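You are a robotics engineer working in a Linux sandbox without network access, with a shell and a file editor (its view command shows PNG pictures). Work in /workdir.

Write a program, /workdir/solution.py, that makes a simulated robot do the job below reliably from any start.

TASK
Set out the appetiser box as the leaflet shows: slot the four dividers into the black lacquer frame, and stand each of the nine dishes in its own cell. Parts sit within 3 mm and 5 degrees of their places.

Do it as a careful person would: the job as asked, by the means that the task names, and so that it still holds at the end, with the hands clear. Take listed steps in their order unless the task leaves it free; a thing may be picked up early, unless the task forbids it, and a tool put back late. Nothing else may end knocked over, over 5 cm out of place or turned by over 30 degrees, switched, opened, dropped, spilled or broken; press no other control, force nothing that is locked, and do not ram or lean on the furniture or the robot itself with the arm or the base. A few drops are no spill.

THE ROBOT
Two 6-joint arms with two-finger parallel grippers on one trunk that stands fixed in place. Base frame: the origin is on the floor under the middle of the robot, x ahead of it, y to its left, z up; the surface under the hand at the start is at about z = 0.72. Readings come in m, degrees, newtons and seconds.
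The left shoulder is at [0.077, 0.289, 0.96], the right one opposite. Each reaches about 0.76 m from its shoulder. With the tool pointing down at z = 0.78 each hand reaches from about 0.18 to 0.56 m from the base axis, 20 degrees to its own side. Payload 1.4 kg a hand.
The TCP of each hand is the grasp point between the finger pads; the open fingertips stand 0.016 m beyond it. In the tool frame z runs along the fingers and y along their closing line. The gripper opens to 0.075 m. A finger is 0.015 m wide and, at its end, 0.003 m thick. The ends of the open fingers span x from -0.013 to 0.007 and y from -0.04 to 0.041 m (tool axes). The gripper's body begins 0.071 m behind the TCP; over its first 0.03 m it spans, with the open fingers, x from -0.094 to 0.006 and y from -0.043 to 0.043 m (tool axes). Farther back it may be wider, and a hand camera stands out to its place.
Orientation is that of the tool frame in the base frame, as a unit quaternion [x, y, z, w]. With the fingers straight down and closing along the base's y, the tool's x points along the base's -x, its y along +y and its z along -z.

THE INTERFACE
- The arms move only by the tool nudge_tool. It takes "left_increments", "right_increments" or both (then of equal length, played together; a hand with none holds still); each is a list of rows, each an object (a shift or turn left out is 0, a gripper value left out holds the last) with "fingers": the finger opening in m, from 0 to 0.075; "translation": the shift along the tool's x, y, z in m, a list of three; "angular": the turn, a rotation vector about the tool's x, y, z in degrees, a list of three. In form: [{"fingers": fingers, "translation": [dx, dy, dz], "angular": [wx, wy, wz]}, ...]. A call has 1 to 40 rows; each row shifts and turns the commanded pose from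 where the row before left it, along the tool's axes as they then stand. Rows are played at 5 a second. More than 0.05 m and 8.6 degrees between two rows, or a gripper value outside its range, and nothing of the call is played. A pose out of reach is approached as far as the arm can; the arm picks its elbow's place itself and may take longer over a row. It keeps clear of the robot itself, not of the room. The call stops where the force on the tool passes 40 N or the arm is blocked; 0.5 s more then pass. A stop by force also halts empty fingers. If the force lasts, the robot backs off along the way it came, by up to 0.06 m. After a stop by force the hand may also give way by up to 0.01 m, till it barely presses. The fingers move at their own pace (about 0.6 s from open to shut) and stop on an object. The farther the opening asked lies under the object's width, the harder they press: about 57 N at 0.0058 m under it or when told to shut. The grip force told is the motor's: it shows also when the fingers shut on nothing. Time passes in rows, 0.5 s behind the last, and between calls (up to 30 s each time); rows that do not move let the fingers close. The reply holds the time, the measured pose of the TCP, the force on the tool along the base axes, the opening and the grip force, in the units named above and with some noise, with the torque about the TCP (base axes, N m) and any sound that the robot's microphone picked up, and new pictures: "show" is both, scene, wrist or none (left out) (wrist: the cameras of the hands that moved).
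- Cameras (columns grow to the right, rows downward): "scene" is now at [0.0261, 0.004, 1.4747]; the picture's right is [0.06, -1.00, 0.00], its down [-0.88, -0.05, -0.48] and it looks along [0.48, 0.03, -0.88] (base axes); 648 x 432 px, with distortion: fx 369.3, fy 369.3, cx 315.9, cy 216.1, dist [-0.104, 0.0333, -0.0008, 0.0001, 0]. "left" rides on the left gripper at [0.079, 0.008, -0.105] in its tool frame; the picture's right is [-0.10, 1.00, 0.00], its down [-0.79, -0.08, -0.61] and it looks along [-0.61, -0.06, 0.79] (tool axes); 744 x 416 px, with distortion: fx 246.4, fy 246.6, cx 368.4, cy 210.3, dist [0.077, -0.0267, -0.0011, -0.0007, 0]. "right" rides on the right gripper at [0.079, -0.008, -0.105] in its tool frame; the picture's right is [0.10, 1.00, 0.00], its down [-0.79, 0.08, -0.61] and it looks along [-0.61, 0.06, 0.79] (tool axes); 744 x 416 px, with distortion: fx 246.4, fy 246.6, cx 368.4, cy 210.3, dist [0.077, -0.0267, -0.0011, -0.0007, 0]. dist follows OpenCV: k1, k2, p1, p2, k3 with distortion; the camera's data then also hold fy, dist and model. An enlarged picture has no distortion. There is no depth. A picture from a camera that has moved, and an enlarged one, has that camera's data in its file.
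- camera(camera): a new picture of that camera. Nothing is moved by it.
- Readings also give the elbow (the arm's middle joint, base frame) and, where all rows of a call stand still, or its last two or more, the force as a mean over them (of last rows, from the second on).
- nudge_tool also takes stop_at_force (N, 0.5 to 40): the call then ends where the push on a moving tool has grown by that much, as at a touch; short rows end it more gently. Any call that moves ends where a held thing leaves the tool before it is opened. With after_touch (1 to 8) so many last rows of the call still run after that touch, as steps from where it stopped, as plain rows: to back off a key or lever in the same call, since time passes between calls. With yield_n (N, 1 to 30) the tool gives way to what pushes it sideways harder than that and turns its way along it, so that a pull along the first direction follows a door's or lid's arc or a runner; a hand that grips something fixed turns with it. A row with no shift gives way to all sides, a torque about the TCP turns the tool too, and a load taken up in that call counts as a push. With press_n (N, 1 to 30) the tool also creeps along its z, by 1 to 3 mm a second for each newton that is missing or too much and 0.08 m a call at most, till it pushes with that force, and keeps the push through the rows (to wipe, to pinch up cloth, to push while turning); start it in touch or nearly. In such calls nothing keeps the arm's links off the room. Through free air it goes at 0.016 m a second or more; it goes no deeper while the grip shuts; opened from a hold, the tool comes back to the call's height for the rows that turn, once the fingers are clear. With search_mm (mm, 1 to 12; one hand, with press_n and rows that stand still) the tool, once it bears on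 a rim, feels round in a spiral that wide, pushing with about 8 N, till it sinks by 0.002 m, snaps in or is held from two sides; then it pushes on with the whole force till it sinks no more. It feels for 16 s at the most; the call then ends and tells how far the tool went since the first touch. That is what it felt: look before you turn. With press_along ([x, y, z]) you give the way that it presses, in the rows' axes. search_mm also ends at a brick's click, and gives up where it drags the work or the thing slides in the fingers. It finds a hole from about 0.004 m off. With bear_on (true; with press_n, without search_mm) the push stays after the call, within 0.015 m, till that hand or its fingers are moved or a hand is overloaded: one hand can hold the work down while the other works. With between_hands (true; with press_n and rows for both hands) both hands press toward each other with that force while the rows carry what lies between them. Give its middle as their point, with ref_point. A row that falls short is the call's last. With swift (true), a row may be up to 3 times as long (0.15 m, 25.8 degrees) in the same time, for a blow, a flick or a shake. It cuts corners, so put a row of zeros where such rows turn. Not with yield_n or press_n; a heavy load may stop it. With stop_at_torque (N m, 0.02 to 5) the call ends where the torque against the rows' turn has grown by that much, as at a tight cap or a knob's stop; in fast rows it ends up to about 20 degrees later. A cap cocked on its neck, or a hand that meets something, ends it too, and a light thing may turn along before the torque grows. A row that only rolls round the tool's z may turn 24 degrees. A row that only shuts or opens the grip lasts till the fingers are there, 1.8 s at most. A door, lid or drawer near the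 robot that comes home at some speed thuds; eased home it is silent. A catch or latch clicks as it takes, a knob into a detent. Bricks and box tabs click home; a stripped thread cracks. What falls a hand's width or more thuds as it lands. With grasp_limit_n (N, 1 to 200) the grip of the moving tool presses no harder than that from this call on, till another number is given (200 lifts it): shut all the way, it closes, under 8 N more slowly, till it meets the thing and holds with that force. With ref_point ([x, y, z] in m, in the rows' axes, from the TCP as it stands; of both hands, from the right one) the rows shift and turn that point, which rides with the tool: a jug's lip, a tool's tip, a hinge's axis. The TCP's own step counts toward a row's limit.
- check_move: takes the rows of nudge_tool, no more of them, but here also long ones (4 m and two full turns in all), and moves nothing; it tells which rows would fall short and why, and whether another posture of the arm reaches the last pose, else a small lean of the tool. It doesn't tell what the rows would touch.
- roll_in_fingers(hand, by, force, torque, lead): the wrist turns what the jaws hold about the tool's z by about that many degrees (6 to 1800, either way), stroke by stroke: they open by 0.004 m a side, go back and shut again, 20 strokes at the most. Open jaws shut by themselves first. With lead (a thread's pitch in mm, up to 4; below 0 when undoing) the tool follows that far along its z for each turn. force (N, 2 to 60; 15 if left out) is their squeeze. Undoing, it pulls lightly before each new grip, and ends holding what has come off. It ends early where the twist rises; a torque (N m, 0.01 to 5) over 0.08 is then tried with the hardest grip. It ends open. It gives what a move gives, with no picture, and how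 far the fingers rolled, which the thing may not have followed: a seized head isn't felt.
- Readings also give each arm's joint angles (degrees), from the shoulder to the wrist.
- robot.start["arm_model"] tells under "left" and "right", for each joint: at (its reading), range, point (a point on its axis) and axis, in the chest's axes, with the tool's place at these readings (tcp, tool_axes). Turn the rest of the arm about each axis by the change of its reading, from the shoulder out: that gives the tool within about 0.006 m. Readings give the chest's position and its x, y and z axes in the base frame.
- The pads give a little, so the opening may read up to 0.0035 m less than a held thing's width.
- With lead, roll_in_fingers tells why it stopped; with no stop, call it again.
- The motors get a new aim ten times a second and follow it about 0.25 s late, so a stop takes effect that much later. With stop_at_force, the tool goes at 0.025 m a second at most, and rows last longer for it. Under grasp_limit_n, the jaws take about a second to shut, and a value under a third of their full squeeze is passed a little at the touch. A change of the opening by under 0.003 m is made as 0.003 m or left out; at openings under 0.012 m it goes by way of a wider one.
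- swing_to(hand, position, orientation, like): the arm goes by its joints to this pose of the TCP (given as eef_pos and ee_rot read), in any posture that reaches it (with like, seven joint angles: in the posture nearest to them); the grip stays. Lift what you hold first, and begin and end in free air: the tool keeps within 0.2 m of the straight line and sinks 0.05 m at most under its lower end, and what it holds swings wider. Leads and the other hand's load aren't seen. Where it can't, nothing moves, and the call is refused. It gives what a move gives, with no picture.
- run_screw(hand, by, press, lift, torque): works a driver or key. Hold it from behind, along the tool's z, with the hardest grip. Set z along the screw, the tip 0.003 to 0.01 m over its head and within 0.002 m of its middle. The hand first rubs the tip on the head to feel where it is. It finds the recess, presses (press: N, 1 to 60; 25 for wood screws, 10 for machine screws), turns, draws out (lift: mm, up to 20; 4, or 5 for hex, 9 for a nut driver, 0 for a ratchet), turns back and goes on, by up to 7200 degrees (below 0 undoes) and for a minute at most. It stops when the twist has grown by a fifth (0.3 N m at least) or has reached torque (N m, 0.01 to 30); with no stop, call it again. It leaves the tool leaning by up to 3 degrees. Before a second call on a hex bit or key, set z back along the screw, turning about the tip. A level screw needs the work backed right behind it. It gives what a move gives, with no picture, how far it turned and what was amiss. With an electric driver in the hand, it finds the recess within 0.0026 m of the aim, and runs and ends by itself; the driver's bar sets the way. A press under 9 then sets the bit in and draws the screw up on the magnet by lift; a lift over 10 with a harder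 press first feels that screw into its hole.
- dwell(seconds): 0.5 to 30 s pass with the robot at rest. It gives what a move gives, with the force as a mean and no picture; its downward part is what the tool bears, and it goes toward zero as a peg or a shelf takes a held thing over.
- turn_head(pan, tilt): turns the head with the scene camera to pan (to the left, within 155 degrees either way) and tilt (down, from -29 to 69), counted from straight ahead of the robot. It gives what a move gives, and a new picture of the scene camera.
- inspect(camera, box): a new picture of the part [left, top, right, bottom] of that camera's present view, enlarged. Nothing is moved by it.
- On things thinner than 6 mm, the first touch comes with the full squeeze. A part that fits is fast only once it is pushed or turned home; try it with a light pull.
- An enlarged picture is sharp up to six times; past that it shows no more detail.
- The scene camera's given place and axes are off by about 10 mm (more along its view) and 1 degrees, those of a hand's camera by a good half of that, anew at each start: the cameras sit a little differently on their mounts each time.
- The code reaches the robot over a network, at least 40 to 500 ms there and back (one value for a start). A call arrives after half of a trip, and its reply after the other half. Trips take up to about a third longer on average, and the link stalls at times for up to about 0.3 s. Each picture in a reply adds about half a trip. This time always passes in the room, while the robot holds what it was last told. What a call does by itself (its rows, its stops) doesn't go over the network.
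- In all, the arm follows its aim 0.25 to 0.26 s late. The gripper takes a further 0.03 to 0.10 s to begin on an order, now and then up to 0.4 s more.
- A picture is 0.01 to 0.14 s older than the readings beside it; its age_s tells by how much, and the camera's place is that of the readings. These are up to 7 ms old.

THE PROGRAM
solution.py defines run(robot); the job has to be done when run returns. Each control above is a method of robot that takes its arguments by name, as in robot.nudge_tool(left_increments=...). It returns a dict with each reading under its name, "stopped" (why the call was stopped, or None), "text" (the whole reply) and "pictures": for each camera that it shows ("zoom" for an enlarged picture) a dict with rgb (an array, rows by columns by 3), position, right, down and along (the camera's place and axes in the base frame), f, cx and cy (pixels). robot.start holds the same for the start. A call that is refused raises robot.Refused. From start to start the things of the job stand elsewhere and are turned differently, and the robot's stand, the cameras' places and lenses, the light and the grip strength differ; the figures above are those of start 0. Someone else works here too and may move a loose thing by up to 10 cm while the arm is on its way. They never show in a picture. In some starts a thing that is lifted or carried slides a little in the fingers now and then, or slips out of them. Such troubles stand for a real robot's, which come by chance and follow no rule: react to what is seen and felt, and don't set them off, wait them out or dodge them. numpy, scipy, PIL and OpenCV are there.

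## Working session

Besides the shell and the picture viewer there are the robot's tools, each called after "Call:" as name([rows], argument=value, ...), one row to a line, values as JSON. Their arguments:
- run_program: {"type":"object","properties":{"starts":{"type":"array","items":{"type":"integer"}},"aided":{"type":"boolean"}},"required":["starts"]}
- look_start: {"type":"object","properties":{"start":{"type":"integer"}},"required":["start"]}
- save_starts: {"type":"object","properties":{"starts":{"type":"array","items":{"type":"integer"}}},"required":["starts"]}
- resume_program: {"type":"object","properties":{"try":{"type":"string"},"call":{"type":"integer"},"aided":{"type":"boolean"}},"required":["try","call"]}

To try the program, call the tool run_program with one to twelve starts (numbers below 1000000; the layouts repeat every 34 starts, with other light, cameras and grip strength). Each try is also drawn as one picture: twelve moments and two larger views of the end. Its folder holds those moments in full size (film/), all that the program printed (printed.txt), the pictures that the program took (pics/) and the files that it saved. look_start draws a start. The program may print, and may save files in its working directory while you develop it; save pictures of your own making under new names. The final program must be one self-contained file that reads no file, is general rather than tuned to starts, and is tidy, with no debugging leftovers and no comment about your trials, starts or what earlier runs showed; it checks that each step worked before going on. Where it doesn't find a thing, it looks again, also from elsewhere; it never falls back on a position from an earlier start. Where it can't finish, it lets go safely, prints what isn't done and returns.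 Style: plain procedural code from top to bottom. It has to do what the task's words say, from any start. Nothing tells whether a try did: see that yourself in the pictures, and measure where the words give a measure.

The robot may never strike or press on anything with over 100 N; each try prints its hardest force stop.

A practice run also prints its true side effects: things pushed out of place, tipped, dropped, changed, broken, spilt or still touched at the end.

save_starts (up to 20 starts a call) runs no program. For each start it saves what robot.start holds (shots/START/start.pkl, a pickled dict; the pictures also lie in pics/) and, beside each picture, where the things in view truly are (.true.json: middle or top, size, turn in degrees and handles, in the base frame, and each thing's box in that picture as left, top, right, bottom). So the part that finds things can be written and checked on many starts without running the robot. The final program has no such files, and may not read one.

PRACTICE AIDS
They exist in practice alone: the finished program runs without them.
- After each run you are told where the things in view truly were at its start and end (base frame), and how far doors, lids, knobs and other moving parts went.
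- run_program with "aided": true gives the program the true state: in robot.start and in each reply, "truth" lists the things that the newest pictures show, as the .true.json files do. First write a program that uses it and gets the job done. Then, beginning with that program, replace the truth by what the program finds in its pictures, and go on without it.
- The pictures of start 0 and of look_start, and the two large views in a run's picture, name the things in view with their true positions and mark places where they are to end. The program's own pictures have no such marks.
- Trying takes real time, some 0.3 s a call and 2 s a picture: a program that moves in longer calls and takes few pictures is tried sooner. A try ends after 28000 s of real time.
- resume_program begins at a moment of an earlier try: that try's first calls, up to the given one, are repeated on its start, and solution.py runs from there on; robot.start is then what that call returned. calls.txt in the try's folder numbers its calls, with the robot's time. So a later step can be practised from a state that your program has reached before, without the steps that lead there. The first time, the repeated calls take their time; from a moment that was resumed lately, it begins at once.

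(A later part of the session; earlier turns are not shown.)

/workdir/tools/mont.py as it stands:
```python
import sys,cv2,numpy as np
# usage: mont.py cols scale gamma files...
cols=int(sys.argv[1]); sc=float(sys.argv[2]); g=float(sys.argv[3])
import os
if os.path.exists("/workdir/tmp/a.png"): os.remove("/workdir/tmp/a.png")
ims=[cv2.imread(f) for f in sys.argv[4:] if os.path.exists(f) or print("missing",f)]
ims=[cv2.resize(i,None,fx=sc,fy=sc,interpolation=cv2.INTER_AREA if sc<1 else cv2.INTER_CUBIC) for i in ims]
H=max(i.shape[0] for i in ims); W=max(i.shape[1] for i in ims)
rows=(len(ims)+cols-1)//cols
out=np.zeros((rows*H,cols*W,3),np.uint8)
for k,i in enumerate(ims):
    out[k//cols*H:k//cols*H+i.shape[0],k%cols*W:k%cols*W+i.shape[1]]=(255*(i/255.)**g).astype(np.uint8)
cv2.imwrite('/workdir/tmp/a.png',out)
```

Call:
run_program(starts=[102,103,105,106,107,108,109,111,112,113,114,115], aided=true)

```text
start 102: the program ran to its end; ended at 3374 s after 2076 calls; force stops 0; side effects: none; picture: runs/025_start102/film.png
truly, at the start (base frame, m): lacquer frame middle [0.568, 0.118, 0.735], turned -61.0 degrees; red divider middle [0.44, 0.448, 0.735], turned 0.0 degrees; pale divider middle [0.44, 0.396, 0.735], turned 0.0 degrees; red divider middle [0.44, 0.344, 0.735], turned 0.0 degrees; pale divider middle [0.44, 0.292, 0.735], turned 0.0 degrees; edamame dish middle [0.352, 0.022, 0.742], turned 22.0 degrees; tofu dish middle [0.521, -0.239, 0.742], turned 68.0 degrees; pumpkin dish middle [0.528, -0.114, 0.742], turned 108.0 degrees; black bean dish middle [0.702, -0.133, 0.742], turned -114.0 degrees; radish dish middle [0.349, -0.197, 0.742], turned 91.0 degrees; roe dish middle [0.553, -0.362, 0.742], turned -81.0 degrees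; omelette dish middle [0.36, 0.1, 0.742], turned 174.0 degrees; cucumber dish middle [0.264, -0.071, 0.742], turned 132.0 degrees; plum dish middle [0.419, -0.106, 0.742], turned 139.0 degrees; lantern leaflet middle [0.38, -0.711, 0.873], turned 0.0 degrees
truly, at the end (base frame, m): lacquer frame middle [0.443, -0.021, 0.735], turned -90.0 degrees; red divider middle [0.406, -0.021, 0.739], turned -90.0 degrees; pale divider middle [0.442, 0.015, 0.739], turned 0.0 degrees; red divider middle [0.479, -0.021, 0.739], turned -90.0 degrees; pale divider middle [0.443, -0.058, 0.739], turned 0.0 degrees; edamame dish middle [0.515, 0.047, 0.757], turned 41.0 degrees; tofu dish middle [0.517, -0.021, 0.75], turned 89.0 degrees; pumpkin dish middle [0.517, -0.094, 0.75], turned 110.0 degrees; black bean dish middle [0.548, -0.244, 0.746], turned -154.0 degrees; radish dish middle [0.349, -0.197, 0.742], turned 91.0 degrees; roe dish middle [0.553, -0.362, 0.742], turned -81.0 degrees; omelette dish middle [0.374, 0.53, 0.742], turned -112.0 degrees; cucumber dish middle [0.264, -0.071, 0.742], turned 132.0 degrees; plum dish middle [0.414, -0.341, 0.742], turned 104.0 degrees; lantern leaflet middle [0.38, -0.711, 0.873], turned 0.0 degrees; appetiser leaflet middle [0.847, 0.14, 0.853], turned -88.0 degrees
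Setback: the edamame dish won't stand in its place
Setback: the dish has slipped from the fingers
Setback: the edamame dish won't stand in its place
Setback: the dish has slipped from the fingers
Setback: the black bean dish is not where it was
Setback: the edamame dish is not between the fingers
Setback: the edamame dish is not where it was
Not done: the edamame dish, the black bean dish, the radish dish, the roe dish, the omelette dish, the cucumber dish, the plum dish

start 103: the program ran to its end; ended at 972 s after 574 calls; force stops 0; side effects: none; picture: runs/025_start103/film.png
truly, at the start (base frame, m): lacquer frame middle [0.523, 0.086, 0.735], turned -88.0 degrees; red divider middle [0.44, 0.398, 0.735], turned 0.0 degrees; pale divider middle [0.44, 0.346, 0.735], turned 0.0 degrees; red divider middle [0.44, 0.294, 0.735], turned 0.0 degrees; pale divider middle [0.44, 0.242, 0.735], turned 0.0 degrees; edamame dish middle [0.355, -0.204, 0.742], turned -170.0 degrees; tofu dish middle [0.502, -0.107, 0.742], turned -43.0 degrees; pumpkin dish middle [0.262, -0.279, 0.742], turned 180.0 degrees; black bean dish middle [0.383, -0.301, 0.742], turned 89.0 degrees; radish dish middle [0.273, 0.121, 0.742], turned -146.0 degrees; roe dish middle [0.659, -0.328, 0.742], turned 44.0 degrees; omelette dish middle [0.277, -0.029, 0.742], turned 149.0 degrees; cucumber dish middle [0.275, -0.204, 0.742], turned 78.0 degrees; plum dish middle [0.535, -0.461, 0.742], turned -143.0 degrees
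truly, at the end (base frame, m): lacquer frame middle [0.427, -0.017, 0.735], turned -89.0 degrees; red divider middle [0.391, -0.018, 0.739], turned -89.0 degrees; pale divider middle [0.427, 0.02, 0.739], turned 1.0 degrees; red divider middle [0.464, -0.016, 0.739], turned -88.0 degrees; pale divider middle [0.428, -0.054, 0.739], turned 1.0 degrees; edamame dish middle [0.497, 0.058, 0.75], turned -149.0 degrees; tofu dish middle [0.501, -0.016, 0.75], turned -44.0 degrees; pumpkin dish middle [0.505, -0.089, 0.75], turned 150.0 degrees; black bean dish middle [0.427, 0.057, 0.75], turned 133.0 degrees; radish dish middle [0.427, -0.017, 0.75], turned 169.0 degrees; roe dish middle [0.428, -0.091, 0.75], turned 76.0 degrees; omelette dish middle [0.353, 0.055, 0.75], turned 148.0 degrees; cucumber dish middle [0.354, -0.019, 0.75], turned 78.0 degrees; plum dish middle [0.355, -0.092, 0.75], turned -89.0 degrees; lantern leaflet middle [0.38, -0.761, 0.873], turned 0.0 degrees
The four dividers are in and the nine dishes stand in their cells.

start 105: the program ran to its end; ended at 729 s after 470 calls; force stops 0; side effects: none; picture: runs/025_start105/film.png
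truly, at the start (base frame, m): lacquer frame middle [0.356, 0.024, 0.735], turned -15.0 degrees; red divider middle [0.39, 0.348, 0.735], turned 0.0 degrees; pale divider middle [0.39, 0.296, 0.735], turned 0.0 degrees; red divider middle [0.39, 0.244, 0.735], turned 0.0 degrees; pale divider middle [0.39, 0.192, 0.735], turned 0.0 degrees; edamame dish middle [0.575, -0.078, 0.742], turned -57.0 degrees; tofu dish middle [0.676, -0.253, 0.742], turned 12.0 degrees; pumpkin dish middle [0.529, -0.478, 0.742], turned 59.0 degrees; black bean dish middle [0.39, -0.291, 0.742], turned 86.0 degrees; radish dish middle [0.28, -0.164, 0.742], turned -99.0 degrees; roe dish middle [0.471, -0.197, 0.742], turned -113.0 degrees; omelette dish middle [0.4, -0.428, 0.742], turned 102.0 degrees; cucumber dish middle [0.572, -0.301, 0.742], turned 122.0 degrees; plum dish middle [0.285, -0.364, 0.742], turned -103.0 degrees; lantern leaflet middle [0.33, -0.811, 0.873], turned 0.0 degrees
truly, at the end (base frame, m): lacquer frame middle [0.369, 0.008, 0.735], turned -3.0 degrees; red divider middle [0.333, 0.01, 0.739], turned -93.0 degrees; pale divider middle [0.371, 0.045, 0.739], turned -3.0 degrees; red divider middle [0.406, 0.006, 0.739], turned -93.0 degrees; pale divider middle [0.367, -0.028, 0.739], turned -3.0 degrees; edamame dish middle [0.447, 0.077, 0.75], turned -36.0 degrees; tofu dish middle [0.442, 0.003, 0.75], turned 55.0 degrees; pumpkin dish middle [0.439, -0.069, 0.75], turned 111.0 degrees; black bean dish middle [0.374, 0.081, 0.75], turned 135.0 degrees; radish dish middle [0.37, 0.01, 0.75], turned -86.0 degrees; roe dish middle [0.366, -0.065, 0.75], turned -89.0 degrees; omelette dish middle [0.301, 0.086, 0.75], turned 180.0 degrees; cucumber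 dish middle [0.296, 0.011, 0.75], turned 175.0 degrees; plum dish middle [0.292, -0.061, 0.75], turned -71.0 degrees; sushi boat leaflet middle [0.38, 0.791, 0.873], turned 180.0 degrees; lantern leaflet middle [0.33, -0.811, 0.873], turned 0.0 degrees
The four dividers are in and the nine dishes stand in their cells.

start 106: the program ran to its end; ended at 1131 s after 606 calls; force stops 0; side effects: none; picture: runs/025_start106/film.png
truly, at the start (base frame, m): lacquer frame middle [0.551, -0.078, 0.735], turned -88.0 degrees; red divider middle [0.44, 0.298, 0.735], turned 0.0 degrees; pale divider middle [0.44, 0.246, 0.735], turned 0.0 degrees; red divider middle [0.44, 0.194, 0.735], turned 0.0 degrees; pale divider middle [0.44, 0.142, 0.735], turned 0.0 degrees; edamame dish middle [0.364, -0.541, 0.742], turned 144.0 degrees; tofu dish middle [0.501, -0.273, 0.742], turned 90.0 degrees; pumpkin dish middle [0.298, -0.121, 0.742], turned -85.0 degrees; black bean dish middle [0.606, -0.26, 0.742], turned -80.0 degrees; radish dish middle [0.354, -0.313, 0.742], turned -156.0 degrees; roe dish middle [0.304, -0.204, 0.742], turned -56.0 degrees; omelette dish middle [0.263, 0.033, 0.742], turned -136.0 degrees; cucumber dish middle [0.554, -0.458, 0.742], turned 117.0 degrees; plum dish middle [0.634, -0.341, 0.742], turned 64.0 degrees
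truly, at the end (base frame, m): lacquer frame middle [0.45, -0.033, 0.735], turned -91.0 degrees; red divider middle [0.44, 0.298, 0.735], turned 0.0 degrees; pale divider middle [0.44, 0.246, 0.735], turned 0.0 degrees; red divider middle [0.446, 0.19, 0.741], turned 0.0 degrees; pale divider middle [0.44, 0.142, 0.735], turned 0.0 degrees; edamame dish middle [0.364, -0.541, 0.742], turned 144.0 degrees; tofu dish middle [0.501, -0.273, 0.742], turned 90.0 degrees; pumpkin dish middle [0.449, -0.331, 0.742], turned -129.0 degrees; black bean dish middle [0.606, -0.26, 0.742], turned -80.0 degrees; radish dish middle [0.354, -0.313, 0.742], turned -156.0 degrees; roe dish middle [0.304, -0.204, 0.742], turned -56.0 degrees; omelette dish middle [0.263, 0.033, 0.742], turned -136.0 degrees; cucumber dish middle [0.554, -0.458, 0.742], turned 117.0 degrees; plum dish middle [0.634, -0.341, 0.742], turned 64.0 degrees
Setback: the dish has slipped from the fingers
Setback: the red divider won't go into its grooves
Setback: the red divider won't go into its grooves
Setback: the red divider won't go into its grooves
Setback: the red divider won't go into its grooves
Setback: the red divider won't go into its grooves
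Setback: the red divider won't go into its grooves
Not done: a red divider, a red divider, a pale divider, a pale divider, the edamame dish, the tofu dish, the pumpkin dish, the black bean dish, the radish dish, the roe dish, the omelette dish, the cucumber dish, the plum dish

start 107: the program ran to its end; ended at 882 s after 621 calls; force stops 0; side effects: none; picture: runs/025_start107/film.png
truly, at the start (base frame, m): lacquer frame middle [0.624, 0.116, 0.735], turned -8.0 degrees; red divider middle [0.49, 0.448, 0.735], turned 0.0 degrees; pale divider middle [0.49, 0.396, 0.735], turned 0.0 degrees; red divider middle [0.49, 0.344, 0.735], turned 0.0 degrees; pale divider middle [0.49, 0.292, 0.735], turned 0.0 degrees; edamame dish middle [0.512, -0.155, 0.742], turned -163.0 degrees; tofu dish middle [0.452, -0.356, 0.742], turned 133.0 degrees; pumpkin dish middle [0.552, -0.304, 0.742], turned 16.0 degrees; black bean dish middle [0.45, -0.071, 0.742], turned 91.0 degrees; radish dish middle [0.338, -0.324, 0.742], turned 105.0 degrees; roe dish middle [0.411, -0.248, 0.742], turned -95.0 degrees; omelette dish middle [0.381, 0.011, 0.742], turned -10.0 degrees; cucumber dish middle [0.364, 0.129, 0.742], turned 116.0 degrees; plum dish middle [0.631, -0.082, 0.742], turned 78.0 degrees
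truly, at the end (base frame, m): lacquer frame middle [0.381, 0.029, 0.735], turned 2.0 degrees; red divider middle [0.344, 0.028, 0.739], turned -88.0 degrees; pale divider middle [0.379, 0.066, 0.739], turned 2.0 degrees; red divider middle [0.418, 0.03, 0.739], turned -88.0 degrees; pale divider middle [0.382, -0.008, 0.739], turned 2.0 degrees; edamame dish middle [0.452, 0.105, 0.75], turned -135.0 degrees; tofu dish middle [0.456, 0.031, 0.75], turned -168.0 degrees; pumpkin dish middle [0.456, -0.042, 0.75], turned 50.0 degrees; black bean dish middle [0.377, 0.103, 0.75], turned 112.0 degrees; radish dish middle [0.38, 0.028, 0.75], turned 156.0 degrees; roe dish middle [0.383, -0.044, 0.75], turned -65.0 degrees; omelette dish middle [0.305, 0.1, 0.75], turned 18.0 degrees; cucumber dish middle [0.309, 0.027, 0.75], turned 99.0 degrees; plum dish middle [0.311, -0.046, 0.75], turned 103.0 degrees; lantern leaflet middle [0.43, -0.711, 0.873], turned 0.0 degrees
The four dividers are in and the nine dishes stand in their cells.

start 108: the program ran to its end; ended at 826 s after 651 calls; force stops 0; side effects: none; picture: runs/025_start108/film.png
truly, at the start (base frame, m): lacquer frame middle [0.571, -0.002, 0.735], turned 99.0 degrees; red divider middle [0.44, 0.348, 0.735], turned 0.0 degrees; pale divider middle [0.44, 0.296, 0.735], turned 0.0 degrees; red divider middle [0.44, 0.244, 0.735], turned 0.0 degrees; pale divider middle [0.44, 0.192, 0.735], turned 0.0 degrees; edamame dish middle [0.266, -0.212, 0.742], turned -47.0 degrees; tofu dish middle [0.702, -0.34, 0.742], turned -170.0 degrees; pumpkin dish middle [0.26, -0.129, 0.742], turned -80.0 degrees; black bean dish middle [0.316, -0.377, 0.742], turned 17.0 degrees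; radish dish middle [0.345, -0.465, 0.742], turned -22.0 degrees; roe dish middle [0.658, -0.247, 0.742], turned -107.0 degrees; omelette dish middle [0.364, -0.023, 0.742], turned 159.0 degrees; cucumber dish middle [0.466, -0.21, 0.742], turned -34.0 degrees; plum dish middle [0.475, -0.373, 0.742], turned 115.0 degrees
truly, at the end (base frame, m): lacquer frame middle [0.448, -0.025, 0.735], turned 92.0 degrees; red divider middle [0.411, -0.027, 0.739], turned -88.0 degrees; pale divider middle [0.447, 0.011, 0.739], turned 2.0 degrees; red divider middle [0.485, -0.024, 0.739], turned -88.0 degrees; pale divider middle [0.45, -0.062, 0.739], turned 2.0 degrees; edamame dish middle [0.519, 0.051, 0.75], turned -8.0 degrees; tofu dish middle [0.52, -0.023, 0.75], turned -135.0 degrees; pumpkin dish middle [0.524, -0.097, 0.75], turned -119.0 degrees; black bean dish middle [0.445, 0.047, 0.75], turned 48.0 degrees; radish dish middle [0.45, -0.025, 0.75], turned 45.0 degrees; roe dish middle [0.452, -0.098, 0.75], turned -83.0 degrees; omelette dish middle [0.374, 0.046, 0.75], turned 165.0 degrees; cucumber dish middle [0.376, -0.028, 0.75], turned -4.0 degrees; plum dish middle [0.377, -0.101, 0.75], turned 158.0 degrees; lantern leaflet middle [0.38, -0.811, 0.873], turned 0.0 degrees; sushi boat leaflet middle [0.43, 0.791, 0.873], turned 180.0 degrees
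The four dividers are in and the nine dishes stand in their cells.

start 109: the program ran to its end; ended at 1011 s after 599 calls; force stops 0; side effects: none; picture: runs/025_start109/film.png
truly, at the start (base frame, m): lacquer frame middle [0.574, 0.001, 0.735], turned 175.0 degrees; red divider middle [0.44, 0.348, 0.735], turned 0.0 degrees; pale divider middle [0.44, 0.296, 0.735], turned 0.0 degrees; red divider middle [0.44, 0.244, 0.735], turned 0.0 degrees; pale divider middle [0.44, 0.192, 0.735], turned 0.0 degrees; edamame dish middle [0.406, -0.345, 0.742], turned -16.0 degrees; tofu dish middle [0.399, -0.463, 0.742], turned -32.0 degrees; pumpkin dish middle [0.275, -0.262, 0.742], turned 95.0 degrees; black bean dish middle [0.591, -0.381, 0.742], turned -96.0 degrees; radish dish middle [0.318, -0.166, 0.742], turned 13.0 degrees; roe dish middle [0.502, -0.327, 0.742], turned -96.0 degrees; omelette dish middle [0.659, -0.243, 0.742], turned 30.0 degrees; cucumber dish middle [0.299, 0.011, 0.742], turned -58.0 degrees; plum dish middle [0.407, -0.223, 0.742], turned -173.0 degrees
truly, at the end (base frame, m): lacquer frame middle [0.386, 0.009, 0.735], turned 179.0 degrees; red divider middle [0.349, 0.01, 0.739], turned -91.0 degrees; pale divider middle [0.386, 0.046, 0.739], turned -1.0 degrees; red divider middle [0.422, 0.008, 0.739], turned -91.0 degrees; pale divider middle [0.385, -0.028, 0.739], turned -1.0 degrees; edamame dish middle [0.459, 0.082, 0.75], turned 28.0 degrees; tofu dish middle [0.459, 0.007, 0.75], turned 31.0 degrees; pumpkin dish middle [0.459, -0.065, 0.75], turned 77.0 degrees; black bean dish middle [0.605, -0.339, 0.746], turned -17.0 degrees; radish dish middle [0.318, -0.166, 0.742], turned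 13.0 degrees; roe dish middle [0.502, -0.327, 0.742], turned -96.0 degrees; omelette dish middle [0.659, -0.243, 0.742], turned 30.0 degrees; cucumber dish middle [0.498, -0.183, 0.742], turned -56.0 degrees; plum dish middle [0.407, -0.223, 0.742], turned -173.0 degrees; sushi boat leaflet middle [0.43, 0.791, 0.873], turned 180.0 degrees
Setback: the dish has slipped from the fingers
Setback: the black bean dish is not where it was
Setback: the black bean dish is not where it was
Setback: the black bean dish is not to be seen
Setback: the black bean dish is not where it was
Setback: the black bean dish is not where it was
Setback: the black bean dish is not where it was
Not done: the black bean dish, the radish dish, the roe dish, the omelette dish, the cucumber dish, the plum dish

start 111: the program ran to its end; ended at 823 s after 543 calls; force stops 0; side effects: none; picture: runs/025_start111/film.png
truly, at the start (base frame, m): lacquer frame middle [0.445, -0.043, 0.735], turned 75.0 degrees; red divider middle [0.49, 0.298, 0.735], turned 0.0 degrees; pale divider middle [0.49, 0.246, 0.735], turned 0.0 degrees; red divider middle [0.49, 0.194, 0.735], turned 0.0 degrees; pale divider middle [0.49, 0.142, 0.735], turned 0.0 degrees; edamame dish middle [0.345, -0.337, 0.742], turned -175.0 degrees; tofu dish middle [0.662, -0.16, 0.742], turned 65.0 degrees; pumpkin dish middle [0.393, -0.246, 0.742], turned -150.0 degrees; black bean dish middle [0.552, -0.462, 0.742], turned -118.0 degrees; radish dish middle [0.309, -0.483, 0.742], turned 23.0 degrees; roe dish middle [0.652, -0.339, 0.742], turned 113.0 degrees; omelette dish middle [0.434, -0.486, 0.742], turned -23.0 degrees; cucumber dish middle [0.561, -0.276, 0.742], turned 83.0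 degrees; plum dish middle [0.493, -0.373, 0.742], turned -162.0 degrees; sushi boat leaflet middle [0.48, 0.741, 0.873], turned 180.0 degrees
truly, at the end (base frame, m): lacquer frame middle [0.396, -0.039, 0.735], turned 87.0 degrees; red divider middle [0.359, -0.036, 0.739], turned -93.0 degrees; pale divider middle [0.398, -0.002, 0.739], turned -3.0 degrees; red divider middle [0.432, -0.041, 0.739], turned -93.0 degrees; pale divider middle [0.393, -0.075, 0.739], turned -3.0 degrees; edamame dish middle [0.473, 0.032, 0.75], turned -92.0 degrees; tofu dish middle [0.469, -0.043, 0.75], turned 84.0 degrees; pumpkin dish middle [0.466, -0.116, 0.75], turned -135.0 degrees; black bean dish middle [0.4, 0.036, 0.75], turned -57.0 degrees; radish dish middle [0.396, -0.039, 0.75], turned 94.0 degrees; roe dish middle [0.392, -0.111, 0.75], turned 146.0 degrees; omelette dish middle [0.328, 0.039, 0.75], turned 53.0 degrees; cucumber dish middle [0.322, -0.034, 0.75], turned 124.0 degrees; plum dish middle [0.318, -0.108, 0.75], turned -117.0 degrees; sushi boat leaflet middle [0.48, 0.741, 0.873], turned 180.0 degrees
Setback: the edamame dish has gone from under the hand
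The four dividers are in and the nine dishes stand in their cells.

start 112: the program ran to its end; ended at 196 s after 133 calls; force stops 0; side effects: none; picture: runs/025_start112/film.png
truly, at the start (base frame, m): lacquer frame middle [0.491, 0.019, 0.735], turned -98.0 degrees; red divider middle [0.39, 0.348, 0.735], turned 0.0 degrees; pale divider middle [0.39, 0.296, 0.735], turned 0.0 degrees; red divider middle [0.39, 0.244, 0.735], turned 0.0 degrees; pale divider middle [0.39, 0.192, 0.735], turned 0.0 degrees; edamame dish middle [0.343, -0.28, 0.742], turned -52.0 degrees; tofu dish middle [0.223, -0.144, 0.742], turned -98.0 degrees; pumpkin dish middle [0.245, -0.24, 0.742], turned 69.0 degrees; black bean dish middle [0.431, -0.299, 0.742], turned 168.0 degrees; radish dish middle [0.363, -0.404, 0.742], turned -48.0 degrees; roe dish middle [0.541, -0.373, 0.742], turned 125.0 degrees; omelette dish middle [0.233, -0.379, 0.742], turned -63.0 degrees; cucumber dish middle [0.277, 0.058, 0.742], turned 137.0 degrees; plum dish middle [0.434, -0.166, 0.742], turned -101.0 degrees
truly, at the end (base frame, m): lacquer frame middle [0.491, 0.019, 0.735], turned -98.0 degrees; red divider middle [0.39, 0.348, 0.735], turned 0.0 degrees; pale divider middle [0.39, 0.296, 0.735], turned 0.0 degrees; red divider middle [0.39, 0.244, 0.735], turned 0.0 degrees; pale divider middle [0.39, 0.192, 0.735], turned 0.0 degrees; edamame dish middle [0.343, -0.28, 0.742], turned -52.0 degrees; tofu dish middle [0.223, -0.144, 0.742], turned -98.0 degrees; pumpkin dish middle [0.245, -0.24, 0.742], turned 69.0 degrees; black bean dish middle [0.431, -0.299, 0.742], turned 168.0 degrees; radish dish middle [0.363, -0.404, 0.742], turned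 -48.0 degrees; roe dish middle [0.541, -0.373, 0.742], turned 125.0 degrees; omelette dish middle [0.233, -0.379, 0.742], turned -63.0 degrees; cucumber dish middle [0.277, 0.058, 0.742], turned 137.0 degrees; plum dish middle [0.434, -0.166, 0.742], turned -101.0 degrees; lantern leaflet middle [0.33, -0.811, 0.873], turned 0.0 degrees
Setback: the cucumber dish has gone from under the hand
Setback: the cucumber dish has gone from under the hand
Setback: the cucumber dish has gone from under the hand
Setback: the cucumber dish has gone from under the hand
Setback: the cucumber dish has gone from under the hand
Setback: the cucumber dish has gone from under the hand
Setback: the cucumber dish has gone from under the hand
Not done: a red divider, a red divider, a pale divider, a pale divider, the edamame dish, the tofu dish, the pumpkin dish, the black bean dish, the radish dish, the roe dish, the omelette dish, the cucumber dish, the plum dish

start 113: the program ran to its end; ended at 794 s after 561 calls; force stops 0; side effects: none; picture: runs/025_start113/film.png
truly, at the start (base frame, m): lacquer frame middle [0.519, 0.149, 0.735], turned 88.0 degrees; red divider middle [0.44, 0.448, 0.735], turned 0.0 degrees; pale divider middle [0.44, 0.396, 0.735], turned 0.0 degrees; red divider middle [0.44, 0.344, 0.735], turned 0.0 degrees; pale divider middle [0.44, 0.292, 0.735], turned 0.0 degrees; edamame dish middle [0.624, -0.078, 0.742], turned 31.0 degrees; tofu dish middle [0.635, -0.277, 0.742], turned 167.0 degrees; pumpkin dish middle [0.543, -0.183, 0.742], turned 67.0 degrees; black bean dish middle [0.351, -0.199, 0.742], turned -166.0 degrees; radish dish middle [0.349, -0.053, 0.742], turned -108.0 degrees; roe dish middle [0.449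, -0.095, 0.742], turned -42.0 degrees; omelette dish middle [0.454, -0.347, 0.742], turned -59.0 degrees; cucumber dish middle [0.28, 0.038, 0.742], turned 157.0 degrees; plum dish middle [0.343, -0.302, 0.742], turned -150.0 degrees; lantern leaflet middle [0.38, -0.711, 0.873], turned 0.0 degrees
truly, at the end (base frame, m): lacquer frame middle [0.388, -0.021, 0.735], turned 90.0 degrees; red divider middle [0.351, -0.021, 0.739], turned -90.0 degrees; pale divider middle [0.388, 0.016, 0.739], turned 0.0 degrees; red divider middle [0.425, -0.021, 0.739], turned -90.0 degrees; pale divider middle [0.388, -0.058, 0.739], turned 0.0 degrees; edamame dish middle [0.462, 0.052, 0.75], turned 39.0 degrees; tofu dish middle [0.461, -0.022, 0.75], turned -161.0 degrees; pumpkin dish middle [0.46, -0.095, 0.75], turned 81.0 degrees; black bean dish middle [0.388, 0.051, 0.75], turned -138.0 degrees; radish dish middle [0.389, -0.021, 0.75], turned -107.0 degrees; roe dish middle [0.388, -0.094, 0.75], turned -38.0 degrees; omelette dish middle [0.316, 0.053, 0.75], turned 2.0 degrees; cucumber dish middle [0.315, -0.021, 0.75], turned 157.0 degrees; plum dish middle [0.315, -0.094, 0.75], turned -109.0 degrees; lantern leaflet middle [0.38, -0.711, 0.873], turned 0.0 degrees
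The four dividers are in and the nine dishes stand in their cells.

start 114: the program ran to its end; ended at 987 s after 558 calls; force stops 0; side effects: none; picture: runs/025_start114/film.png
truly, at the start (base frame, m): lacquer frame middle [0.535, -0.024, 0.735], turned 36.0 degrees; red divider middle [0.44, 0.348, 0.735], turned 0.0 degrees; pale divider middle [0.44, 0.296, 0.735], turned 0.0 degrees; red divider middle [0.44, 0.244, 0.735], turned 0.0 degrees; pale divider middle [0.44, 0.192, 0.735], turned 0.0 degrees; edamame dish middle [0.467, -0.302, 0.742], turned 63.0 degrees; tofu dish middle [0.265, -0.286, 0.742], turned -68.0 degrees; pumpkin dish middle [0.368, -0.309, 0.742], turned -122.0 degrees; black bean dish middle [0.616, -0.298, 0.742], turned 140.0 degrees; radish dish middle [0.334, -0.421, 0.742], turned 131.0 degrees; roe dish middle [0.317, -0.021, 0.742], turned -7.0 degrees; omelette dish middle [0.314, -0.182, 0.742], turned 162.0 degrees; cucumber dish middle [0.259, -0.102, 0.742], turned 74.0 degrees; plum dish middle [0.504, -0.444, 0.742], turned 23.0 degrees
truly, at the end (base frame, m): lacquer frame middle [0.447, -0.013, 0.735], turned 2.0 degrees; red divider middle [0.41, -0.015, 0.739], turned -88.0 degrees; pale divider middle [0.446, 0.023, 0.739], turned 2.0 degrees; red divider middle [0.483, -0.012, 0.739], turned -88.0 degrees; pale divider middle [0.448, -0.05, 0.739], turned 2.0 degrees; edamame dish middle [0.519, 0.063, 0.75], turned 103.0 degrees; tofu dish middle [0.522, -0.011, 0.75], turned -127.0 degrees; pumpkin dish middle [0.522, -0.084, 0.75], turned -73.0 degrees; black bean dish middle [0.443, 0.06, 0.75], turned -175.0 degrees; radish dish middle [0.449, -0.013, 0.75], turned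 -163.0 degrees; roe dish middle [0.448, -0.087, 0.75], turned -26.0 degrees; omelette dish middle [0.37, 0.057, 0.75], turned 176.0 degrees; cucumber dish middle [0.373, -0.016, 0.75], turned 71.0 degrees; plum dish middle [0.376, -0.09, 0.75], turned 78.0 degrees; lantern leaflet middle [0.38, -0.811, 0.873], turned 0.0 degrees
The four dividers are in and the nine dishes stand in their cells.

start 115: the program ran to its end; ended at 670 s after 425 calls; force stops 0; side effects: none; picture: runs/025_start115/film.png
truly, at the start (base frame, m): lacquer frame middle [0.557, 0.115, 0.735], turned -97.0 degrees; red divider middle [0.54, 0.448, 0.735], turned 0.0 degrees; pale divider middle [0.54, 0.396, 0.735], turned 0.0 degrees; red divider middle [0.54, 0.344, 0.735], turned 0.0 degrees; pale divider middle [0.54, 0.292, 0.735], turned 0.0 degrees; edamame dish middle [0.461, -0.235, 0.742], turned 23.0 degrees; tofu dish middle [0.641, -0.129, 0.742], turned -95.0 degrees; pumpkin dish middle [0.568, -0.107, 0.742], turned -92.0 degrees; black bean dish middle [0.39, -0.084, 0.742], turned -120.0 degrees; radish dish middle [0.535, -0.402, 0.742], turned 172.0 degrees; roe dish middle [0.47, -0.07, 0.742], turned -173.0 degrees; omelette dish middle [0.702, -0.371, 0.742], turned -53.0 degrees; cucumber dish middle [0.383, -0.321, 0.742], turned 123.0 degrees; plum dish middle [0.73, -0.122, 0.742], turned -29.0 degrees
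truly, at the end (base frame, m): lacquer frame middle [0.437, 0.009, 0.735], turned -91.0 degrees; red divider middle [0.375, 0.072, 0.746], turned -61.0 degrees; pale divider middle [0.54, 0.396, 0.735], turned 0.0 degrees; red divider middle [0.475, 0.009, 0.739], turned -91.0 degrees; pale divider middle [0.54, 0.292, 0.735], turned 0.0 degrees; edamame dish middle [0.453, -0.235, 0.742], turned 46.0 degrees; tofu dish middle [0.641, -0.129, 0.742], turned -95.0 degrees; pumpkin dish middle [0.559, -0.217, 0.742], turned -104.0 degrees; black bean dish middle [0.442, -0.184, 0.742], turned 173.0 degrees; radish dish middle [0.535, -0.402, 0.742], turned 172.0 degrees; roe dish middle [0.522, -0.297, 0.742], turned 158.0 degrees; omelette dish middle [0.702, -0.371, 0.742], turned -53.0 degrees; cucumber dish middle [0.383, -0.321, 0.742], turned 123.0 degrees; plum dish middle [0.73, -0.122, 0.742], turned -29.0 degrees
Setback: the dish has slipped from the fingers
Setback: the red divider won't go into its grooves
Setback: the left hand was stopped on its way
Setback: no red divider is to be seen in the rack
Setback: no red divider is to be seen in the rack
Setback: no red divider is to be seen in the rack
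Setback: no red divider is to be seen in the rack
Not done: a red divider, a pale divider, a pale divider, the edamame dish, the tofu dish, the pumpkin dish, the black bean dish, the radish dish, the roe dish, the omelette dish, the cucumber dish, the plum dish
```

```bash
cd /workdir && python3 tools/sum.py 025 | cut -c1-900
```

```text
102 S<left (0, 68) 9 [2, 2] [> S<left (0, 68) 9 [2, 2] [> S<left (0, 68) 9 [2, 2] [> F a S<right (0, 68) 9 [2, 2] > F a S<right (0, 68) 9 [2, 2] > F a S<right (0, 68) 9 [2, 2] > F a S<right (0, 68) 9 [2, 2] > F S<left (0, 68) 9 [2, 2] [> R: A(-1,1,1) t h =2 S<left (0, 68) 9 [1, 2] [> R: A(-1,-0,0) t h =3 S<left (0, 68) 9 [0, 2] [> P: A(-10,1,1) t h =0 S<right (0, 68) 9 [0, 1] > P: A(-2,-1,4) t h h =1 S<right (0, 68) 9 [0, 0] > eda S<right (0, 68) 9 [0, 0] > eda S<right (0, 68) 9 [0, 0] > eda S<right (0, 68) 9 [0, 0] > eda S<left (0, 68) 9 [0, 0] [> eda S<right (0, 68) 9 [0, 0] > eda S<right (0, 68) 9 [0, 0] > eda S<right (0, 68) 9 [0, 0] > eda S<right (0, 68) 9 [0, 0] > !the edamame dish won't stand in its! S<right (0, 68) 9 [0, 0] > eda S<left (0, 68) 9 [0, 0] [> eda S<right (0, 68) 9 [0, 0] > eda <#1162 carry_dish row 3 (left hand): the held thing left the tool; the> !the dish has slip
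103 S<scene (-22, 52) 9 [2, 2> F a F a F R: A(0,-0,0) t h =2 R: A(-1,0,1) t t t A(-1,-0,1) t t t A(-1,-0,1) t h h =3 P: A(1,-2,-1) t h =0 P: A(0,1,0) t t h h =1 eda tof pum bla rad roe a roe ome cuc plu !The four dividers are in and the nine dishes! | head max 1.8
105 F R: A(-1,1,-0) t h =1 R: A(-1,-0,-0) t h h h =0 P: A(-2,-1,-0) t h =0 P: A(-1,2,0) t h =0 eda tof a tof pum bla rad roe ome cuc plu !The four dividers are in and the nine dishes! | head max 1.6
106 F a <#50 carry_dish row 4 (right hand): the held thing left the tool; th> !the dish has slipped from the finge! F a F R: A(-0,-1,0) t t t A(-0,-1,0) t t t A(-0,-1,0) t t t A(-0,-1,0) t t t !the red divider won't go into its g! R: A(-2,-1,5) t t t A(-2,-1,5) t t t A(-1,-0,5) t t t A(-2,-1,5) t t t !the red divider won't go into its g! R: A(-3,-0,9) t t t A(-2,-4,7) t t t A(-3,-1,7) t t t A(-3,0,9) t t t !the red divider won't go into its g! R: A(-3,-1,13) t t t A(-4,0,13) t t t A(-4,1,13) t t t A(-4,1,13) t t t !the red divider won't go into its g! R: A(-4,0,13) t t t A(-4,1,13) t t t A(-4,1,13) t t t A(-4,1,14) t t t !the red divider won't go into its g! R: A(-4,1,13) t t t A(-4,1,13) t t t A(-4,1,13) t t t A(-4,1,13) t t t !the red divider won't go into its g! !Not done: a red divider, a red divider, a pa! | head max 0.0
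107 F a F a F a F R: A(-1,-2,0) t h =3 R: A(-1,-3,0) t h =2 P: A(2,-1,0) t h =-0 P: A(-0,-1,0) t h =1 eda tof tof tof pum bla rad roe ome cuc plu a plu eda !The four dividers are in and the nine dishes! | head max 1.8
108 F a F R: A(-1,-0,0) t h =3 R: A(-1,-0,0) t h =2 P: A(2,1,0) t h =-0 P: A(-0,2,1) t h =1 eda eda tof a tof tof pum bla rad roe m? m? roe ome ome cuc plu cuc !The four dividers are in and the nine dishes! | head max 1.7
109 F a F R: A(-1,3,1) t h =3 R: A(-0,-1,-1) t h =3 P: A(-0,0,0) t h =0 P: A(-0,2,1) t h =-0 eda eda eda tof pum bla <#373 carry_dish row 4 (right hand): the held thing left the tool; th> !the dish has slipped from the finge! S<left (0, 68) 9 [0, 0] [> bla !the black bean dish is not where it! S<left (0, 68) 9 [0, 0] [> bla !the black bean dish is not where it! S<right (0, 68) 8 [0, 0] > !the black bean dish is not to be se! S<left (0, 68) 9 [0, 0] [> bla !the black bean dish is not where it! S<left (0, 68) 9 [0, 0] [> bla !the black bean dish is not where it! S<left (0, 68) 9 [0, 0] [> bla !the black bean dish is not where it! !Not done: the black bean dish, the radish di! | head max 1.7
111 F R: A(-1,1,0) t h =3 R: A(0,-3,0) t h =3 P: A(1,-0,0) t h =1 P: A(1,2,0) t h =0 eda !the edamame dish has gone from unde! eda tof a tof pum bla rad roe a roe ome ome cuc plu !The four dividers are in and the nine dishes! | head max 1.6
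112 F a <#44 take_dish left hand out of reach, approached as far as the arm> !the cucumber dish has gone from und! F a <#58 take_dish left hand out of reach, approached as far as the arm> !the cucumber dish has gone from und! F a <#72 take_dish left hand out of reach, approached as far as the arm> !the cucumber dish has gone from und! F a <#86 take_dish left hand out of reach, approached as far as the arm> !the cucumber dish has gone from und! F a <#100 take_dish left hand out of reach, approached as far as the arm> !the cucumber dish has gone from und! F a <#114 take_dish left hand out of reach, approached as far as the arm> !the cucumber dish has gone from und! F a <#128 take_dish left hand out of reach, approached as far as the arm> !the cucumber dish has gone from und! !Not done: a red divider, a red divider, a pa! | head max 0.0
113 F a F a F a F R: A(-0,1,-0) t h =2 R: A(-12,-5,0) t t t A(-12,-3,-1) t h h h =3 P: A(0,2,0) t h h =0 P: A(1,1,0) t h =0 eda a eda tof pum bla rad roe ome cuc plu !The four dividers are in and the nine dishes! | head max 2.0
114 F a F F R: A(-0,0,-0) t h =3 R: A(-1,-0,-1) t h =3 P: A(-1,1,-1) t h =1 P: A(0,2,0) t h =1 eda tof pum pum bla rad roe ome cuc cuc plu !The four dividers are in and the nine dishes! | head max 1.7
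115 F a F a <#69 carry_dish row 9 (right hand): the held thing left the tool; th> !the dish has slipped from the finge! F a F R: A(-2,7,1) t t t A(-2,7,1) t h =3 R: A(-1,0,1) t t t A(-1,-1,1) t t t A(-1,-1,1) t t t A(-1,-1,1) t t t !the red divider won't go into its g! <#255 travel row 6 (left hand): the held thing left the tool; the> !the left hand was stopped on its wa! S<right (0, 68) 9 [0, 2] > R: !no red divider is to be seen in the! S<right (0, 68) 9 [0, 2] > R: !no red divider is to be seen in the! S<right (0, 68) 9 [0, 2] > R: !no red divider is to be seen in the! S<right (0, 68) 9 [0, 2] > R: !no red divider is to be seen in the! !Not done: a red divider, a pale divider, a p! | head max 0.0
```

```bash
cd /workdir && for s in 106 115 103; do echo "-- $s"; grep -E "^   bar |== bar" runs/025_start$s/log.txt | head -$([ $s = 106 ] && echo 9 || echo 12) | sed 's/  */ /g' | cut -c1-130; done
```

```text
-- 106
== bar ('red', -90, 0.03667) [ 0.4444 -0.0357 -0.0158]
 bar [ 8.81 2.44 38.76 1.09 9.08 0.27] held [-0.21 -0.4 -0.63 0. 0.18 -0.08] [1, 1, 1] [-0.2, -0.1, 1.1]
 bar [ 4.09 4.19 19.14 -0.14 10.41 0.62] held [-0.18 -0.34 -1.25 0.03 0.37 -0.08] [1, 1, 0] [-3.7, 1.5, 0.4]
 bar [ 4.2 4.18 19.68 0.29 11.01 0.32] held [-0.18 -0.3 -1.54 0.06 0.5 -0.08] [1, 1, 0] [-2.7, 0.5, 0.5]
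 bar [ 3.95 4. 19.03 0.28 11.05 0.24] held [-0.18 -0.29 -2.17 0.06 0.41 -0.09] [1, 1, 0] [-3.5, 1.0, -0.1]
 bar [10.64 4.83 38.09 0.2 10.34 0.4 ] held [-0.33 -0.34 -0.97 0.03 0.33 -0.09] [1, 1, 1] [0.5, -1.2, 1.1]
 bar [ 3.92 3.84 18.81 0.2 10.66 0.17] held [-0.32 -0.31 -1.37 0.05 0.49 -0.09] [1, 1, 0] [-4.9, 2.5, 0.1]
 bar [ 4.07 4.4 18.8 -0.02 10.96 0.34] held [-0.31 -0.29 -1.8 0.06 0.41 -0.1 ] [1, 1, 0] [-4.0, 1.0, 0.5]
 bar [ 4.01 4.37 19.07 0.06 11. 0.31] held [-0.31 -0.28 -2.01 0.07 0.55 -0.1 ] [1, 1, 0] [-4.2, 1.8, -0.2]
-- 115
== bar ('red', -90, 0.03667) [ 0.4372 0.0065 -0.0134]
 bar [ 8.4 3.14 37.92 0.85 8.4 -0.39] held [-1.99 -0.23 7.06 0.02 1.26 -0.03] [1, 1, 1] [0.3, -0.3, 0.9]
 bar [ 7.15 4.83 12.13 -0.28 11.59 0.9 ] held [-1.88 -0.08 5.81 0.07 1.25 -0.06] [1, 1, 0] [-2.9, -0.7, 0.4]
 bar [ 6.84 4.2 14.56 -0.37 11.9 0.83] held [-1.85 0.06 5.03 0.13 1.28 -0.06] [1, 1, 0] [-3.8, -1.2, 0.2]
 bar [ 6.49 4.54 14.26 -0.34 12.06 0.92] held [-1.83 0.11 4.27 0.15 1.34 -0.07] [1, 1, 0] [-2.7, -1.0, -0.7]
 bar [ 5.62 2.92 34.7 0.55 9.92 -0.4 ] held [-1.79 -0.04 6.7 0.15 1.42 -0.09] [1, 1, 1] [-2.3, 1.9, 0.4]
 bar [ 1.61 -0.61 13.74 0.08 10.52 -0.21] held [-1.74 -0.03 5.97 0.15 1.68 -0.1 ] [1, 1, 0] [-2.6, 0.8, -1.1]
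 bar [-0.28 -0.58 10.63 -0.18 0.67 -0.86] held [-1.72 -0.03 5.54 0.15 1.66 -0.1 ] [1, 1, 0] [3.7, -3.1, -0.4]
== bar ('red', -90, -0.03667) [ 0.4344 0.008 -0.0077]
 bar [ 8.8 1.12 39.78 0.39 8.95 0.53] held [-0.88 -0.41 0.16 -0.02 0.76 0.13] [1, 1, 1] [0.4, 0.2, 1.0]
 bar [ 5.24 3.65 12.84 -0.17 11.55 0.69] held [-0.79 -0.4 -0.67 -0.03 1.11 0.11] [1, 1, 0] [-1.7, -1.2, 0.2]
 bar [ 4.75 4.41 13.75 0. 11.68 0.68] held [-0.75 -0.34 -1.1 -0.01 1.2 0.11] [1, 1, 0] [-2.5, -1.8, 0.7]
-- 103
== bar ('red', -90, 0.03667) [ 0.4304 -0.0201 0.0107]
 bar [ 7.27 -0.98 34.04 0.36 10.03 -0.47] held [ 0.06 0.09 -0.45 0.17 0.02 0.18] [1, 1, 1] [0.5, -0.2, 0.6]
 bar [ 1.6 0.15 14.25 -0.06 10.5 0.03] held [ 0.1 0.09 -1.04 0.17 0.24 0.17] [1, 1, 0] [-2.5, 0.6, 0.2]
 bar [ 0.5 1.01 9.34 -0.37 1.15 0.17] held [ 0.12 0.01 -1.55 0.14 0.09 0.15] [1, 1, 0] [4.2, -3.6, -0.5]
== bar ('red', -90, -0.03667) [ 0.4348 -0.0195 0.0125]
 bar [13.33 2.83 39.01 0.54 9.77 0.49] held [-0.93 -0.13 0.39 0.11 0.57 -0.07] [1, 1, 1] [-0.7, 0.3, 0.7]
 bar [ 5.01 1.33 14.25 0. 11.33 0.19] held [-0.85 -0.1 -0.1 0.11 0.9 -0.08] [1, 0, 0] [-2.7, -1.2, 1.1]
 bar [ 4.97 1.55 13.89 0.08 11.71 0.24] held [-0.8 -0.08 -0.57 0.12 0.96 -0.09] [1, 0, 0] [-2.5, -0.7, 1.0]
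 bar [ 4.75 1.43 13.57 -0.04 11.34 0.2 ] held [-0.79 -0.07 -0.85 0.12 1.07 -0.09] [1, 0, 0] [-2.9, -0.7, 0.6]
 bar [ 8.22 2.45 32.55 0.31 10.11 0.29] held [-1.04 0.06 -0.29 0.1 1.08 -0.19] [1, 1, 1] [-0.6, 0.0, 0.4]
 bar [ 4.89 0.79 11.98 -0.29 11.06 0.19] held [-1. 0.07 -0.53 0.1 1.33 -0.19] [1, 0, 0] [-0.6, -1.4, -1.2]
 bar [ 5.04 2. 13.86 -0.08 12.05 0.54] held [-0.98 0.07 -0.87 0.1 1.16 -0.19] [1, 0, 0] [-1.1, -1.7, 0.4]
```

```bash
cd /workdir && grep -m1 -A8 "== frame" runs/025_start112/log.txt | cut -c1-420; echo; head -40 runs/025_start102/log.txt | grep -v "#" | cut -c1-120 | head -12; python3 tools/mont.py 2 1 1 runs/025_start102/d001*.jpg runs/025_start103/d001*.jpg
```

```text
== frame [ 0.484   0.0092 -0.1588] ['cucumber']
      #40 59.5s l ['travel', 'examine'] 1 p=[0.2198, 0.4472, 1.0004] w=0.075 g=0.1 F=[0.4, 0.7, 0.8]  
      #41 62.4s l ['travel', 'examine'] 11 p=[0.2626, 0.0733, 0.8514] w=0.075 g=0.1 F=[-1.1, 0.8, 0.3]  
   [10] standing_dish_l found=99 share=0.82 surprise=0.4/0.4
   aside cucumber left namespace(spot=array([ 0.52, -0.2 ]), tilt=50, take_yaw=0.7796894221502271, put_yaw=-37.38594403038877)
      #44 66.8s l ['take_dish', 'move_dish'] 16 p=[0.2695, 0.0597, 0.8328] w=0.0699 g=0.0 F=[-0.4, -0.1, 1.0]  TEXT left hand out of reach, approached as far as the arm can: row 13 (row 13: the arm would meet the robot's body; short by 0.002 m and 5.0 degrees)
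   [11] standing_dish_l found=0 share=0.00 surprise=0.0/0.0
PRINT Setback: the cucumber dish has gone from under the hand
      #46 68.7s l ['grip', 'back_off'] 1 p=[0.2702, 0.0604, 0.8329] w=0.075 g=0.1 F=[0.4, -0.2, 1.1]  

   [1] frame_s found=628 share=0.79 surprise=1.4/1.4
   survey left (0, 68) 9 [2, 2] [0.5876 0.0989 0.5057]
   [2] frame_l found=632 share=0.86 surprise=4.1/3.9
   [3] frame_l found=584 share=0.76 surprise=1.7/1.6
   [4] frame_l found=581 share=0.89 surprise=1.6/1.0
   [5] frame_s found=624 share=0.78 surprise=1.3/1.0
   survey left (0, 68) 9 [2, 2] [0.5607 0.1212 0.5196]
   [6] frame_r found=625 share=0.78 surprise=1.9/1.5
   [7] frame_r found=479 share=0.60 surprise=2.8/1.8
   [8] frame_r found=581 share=0.78 surprise=2.2/1.8
```

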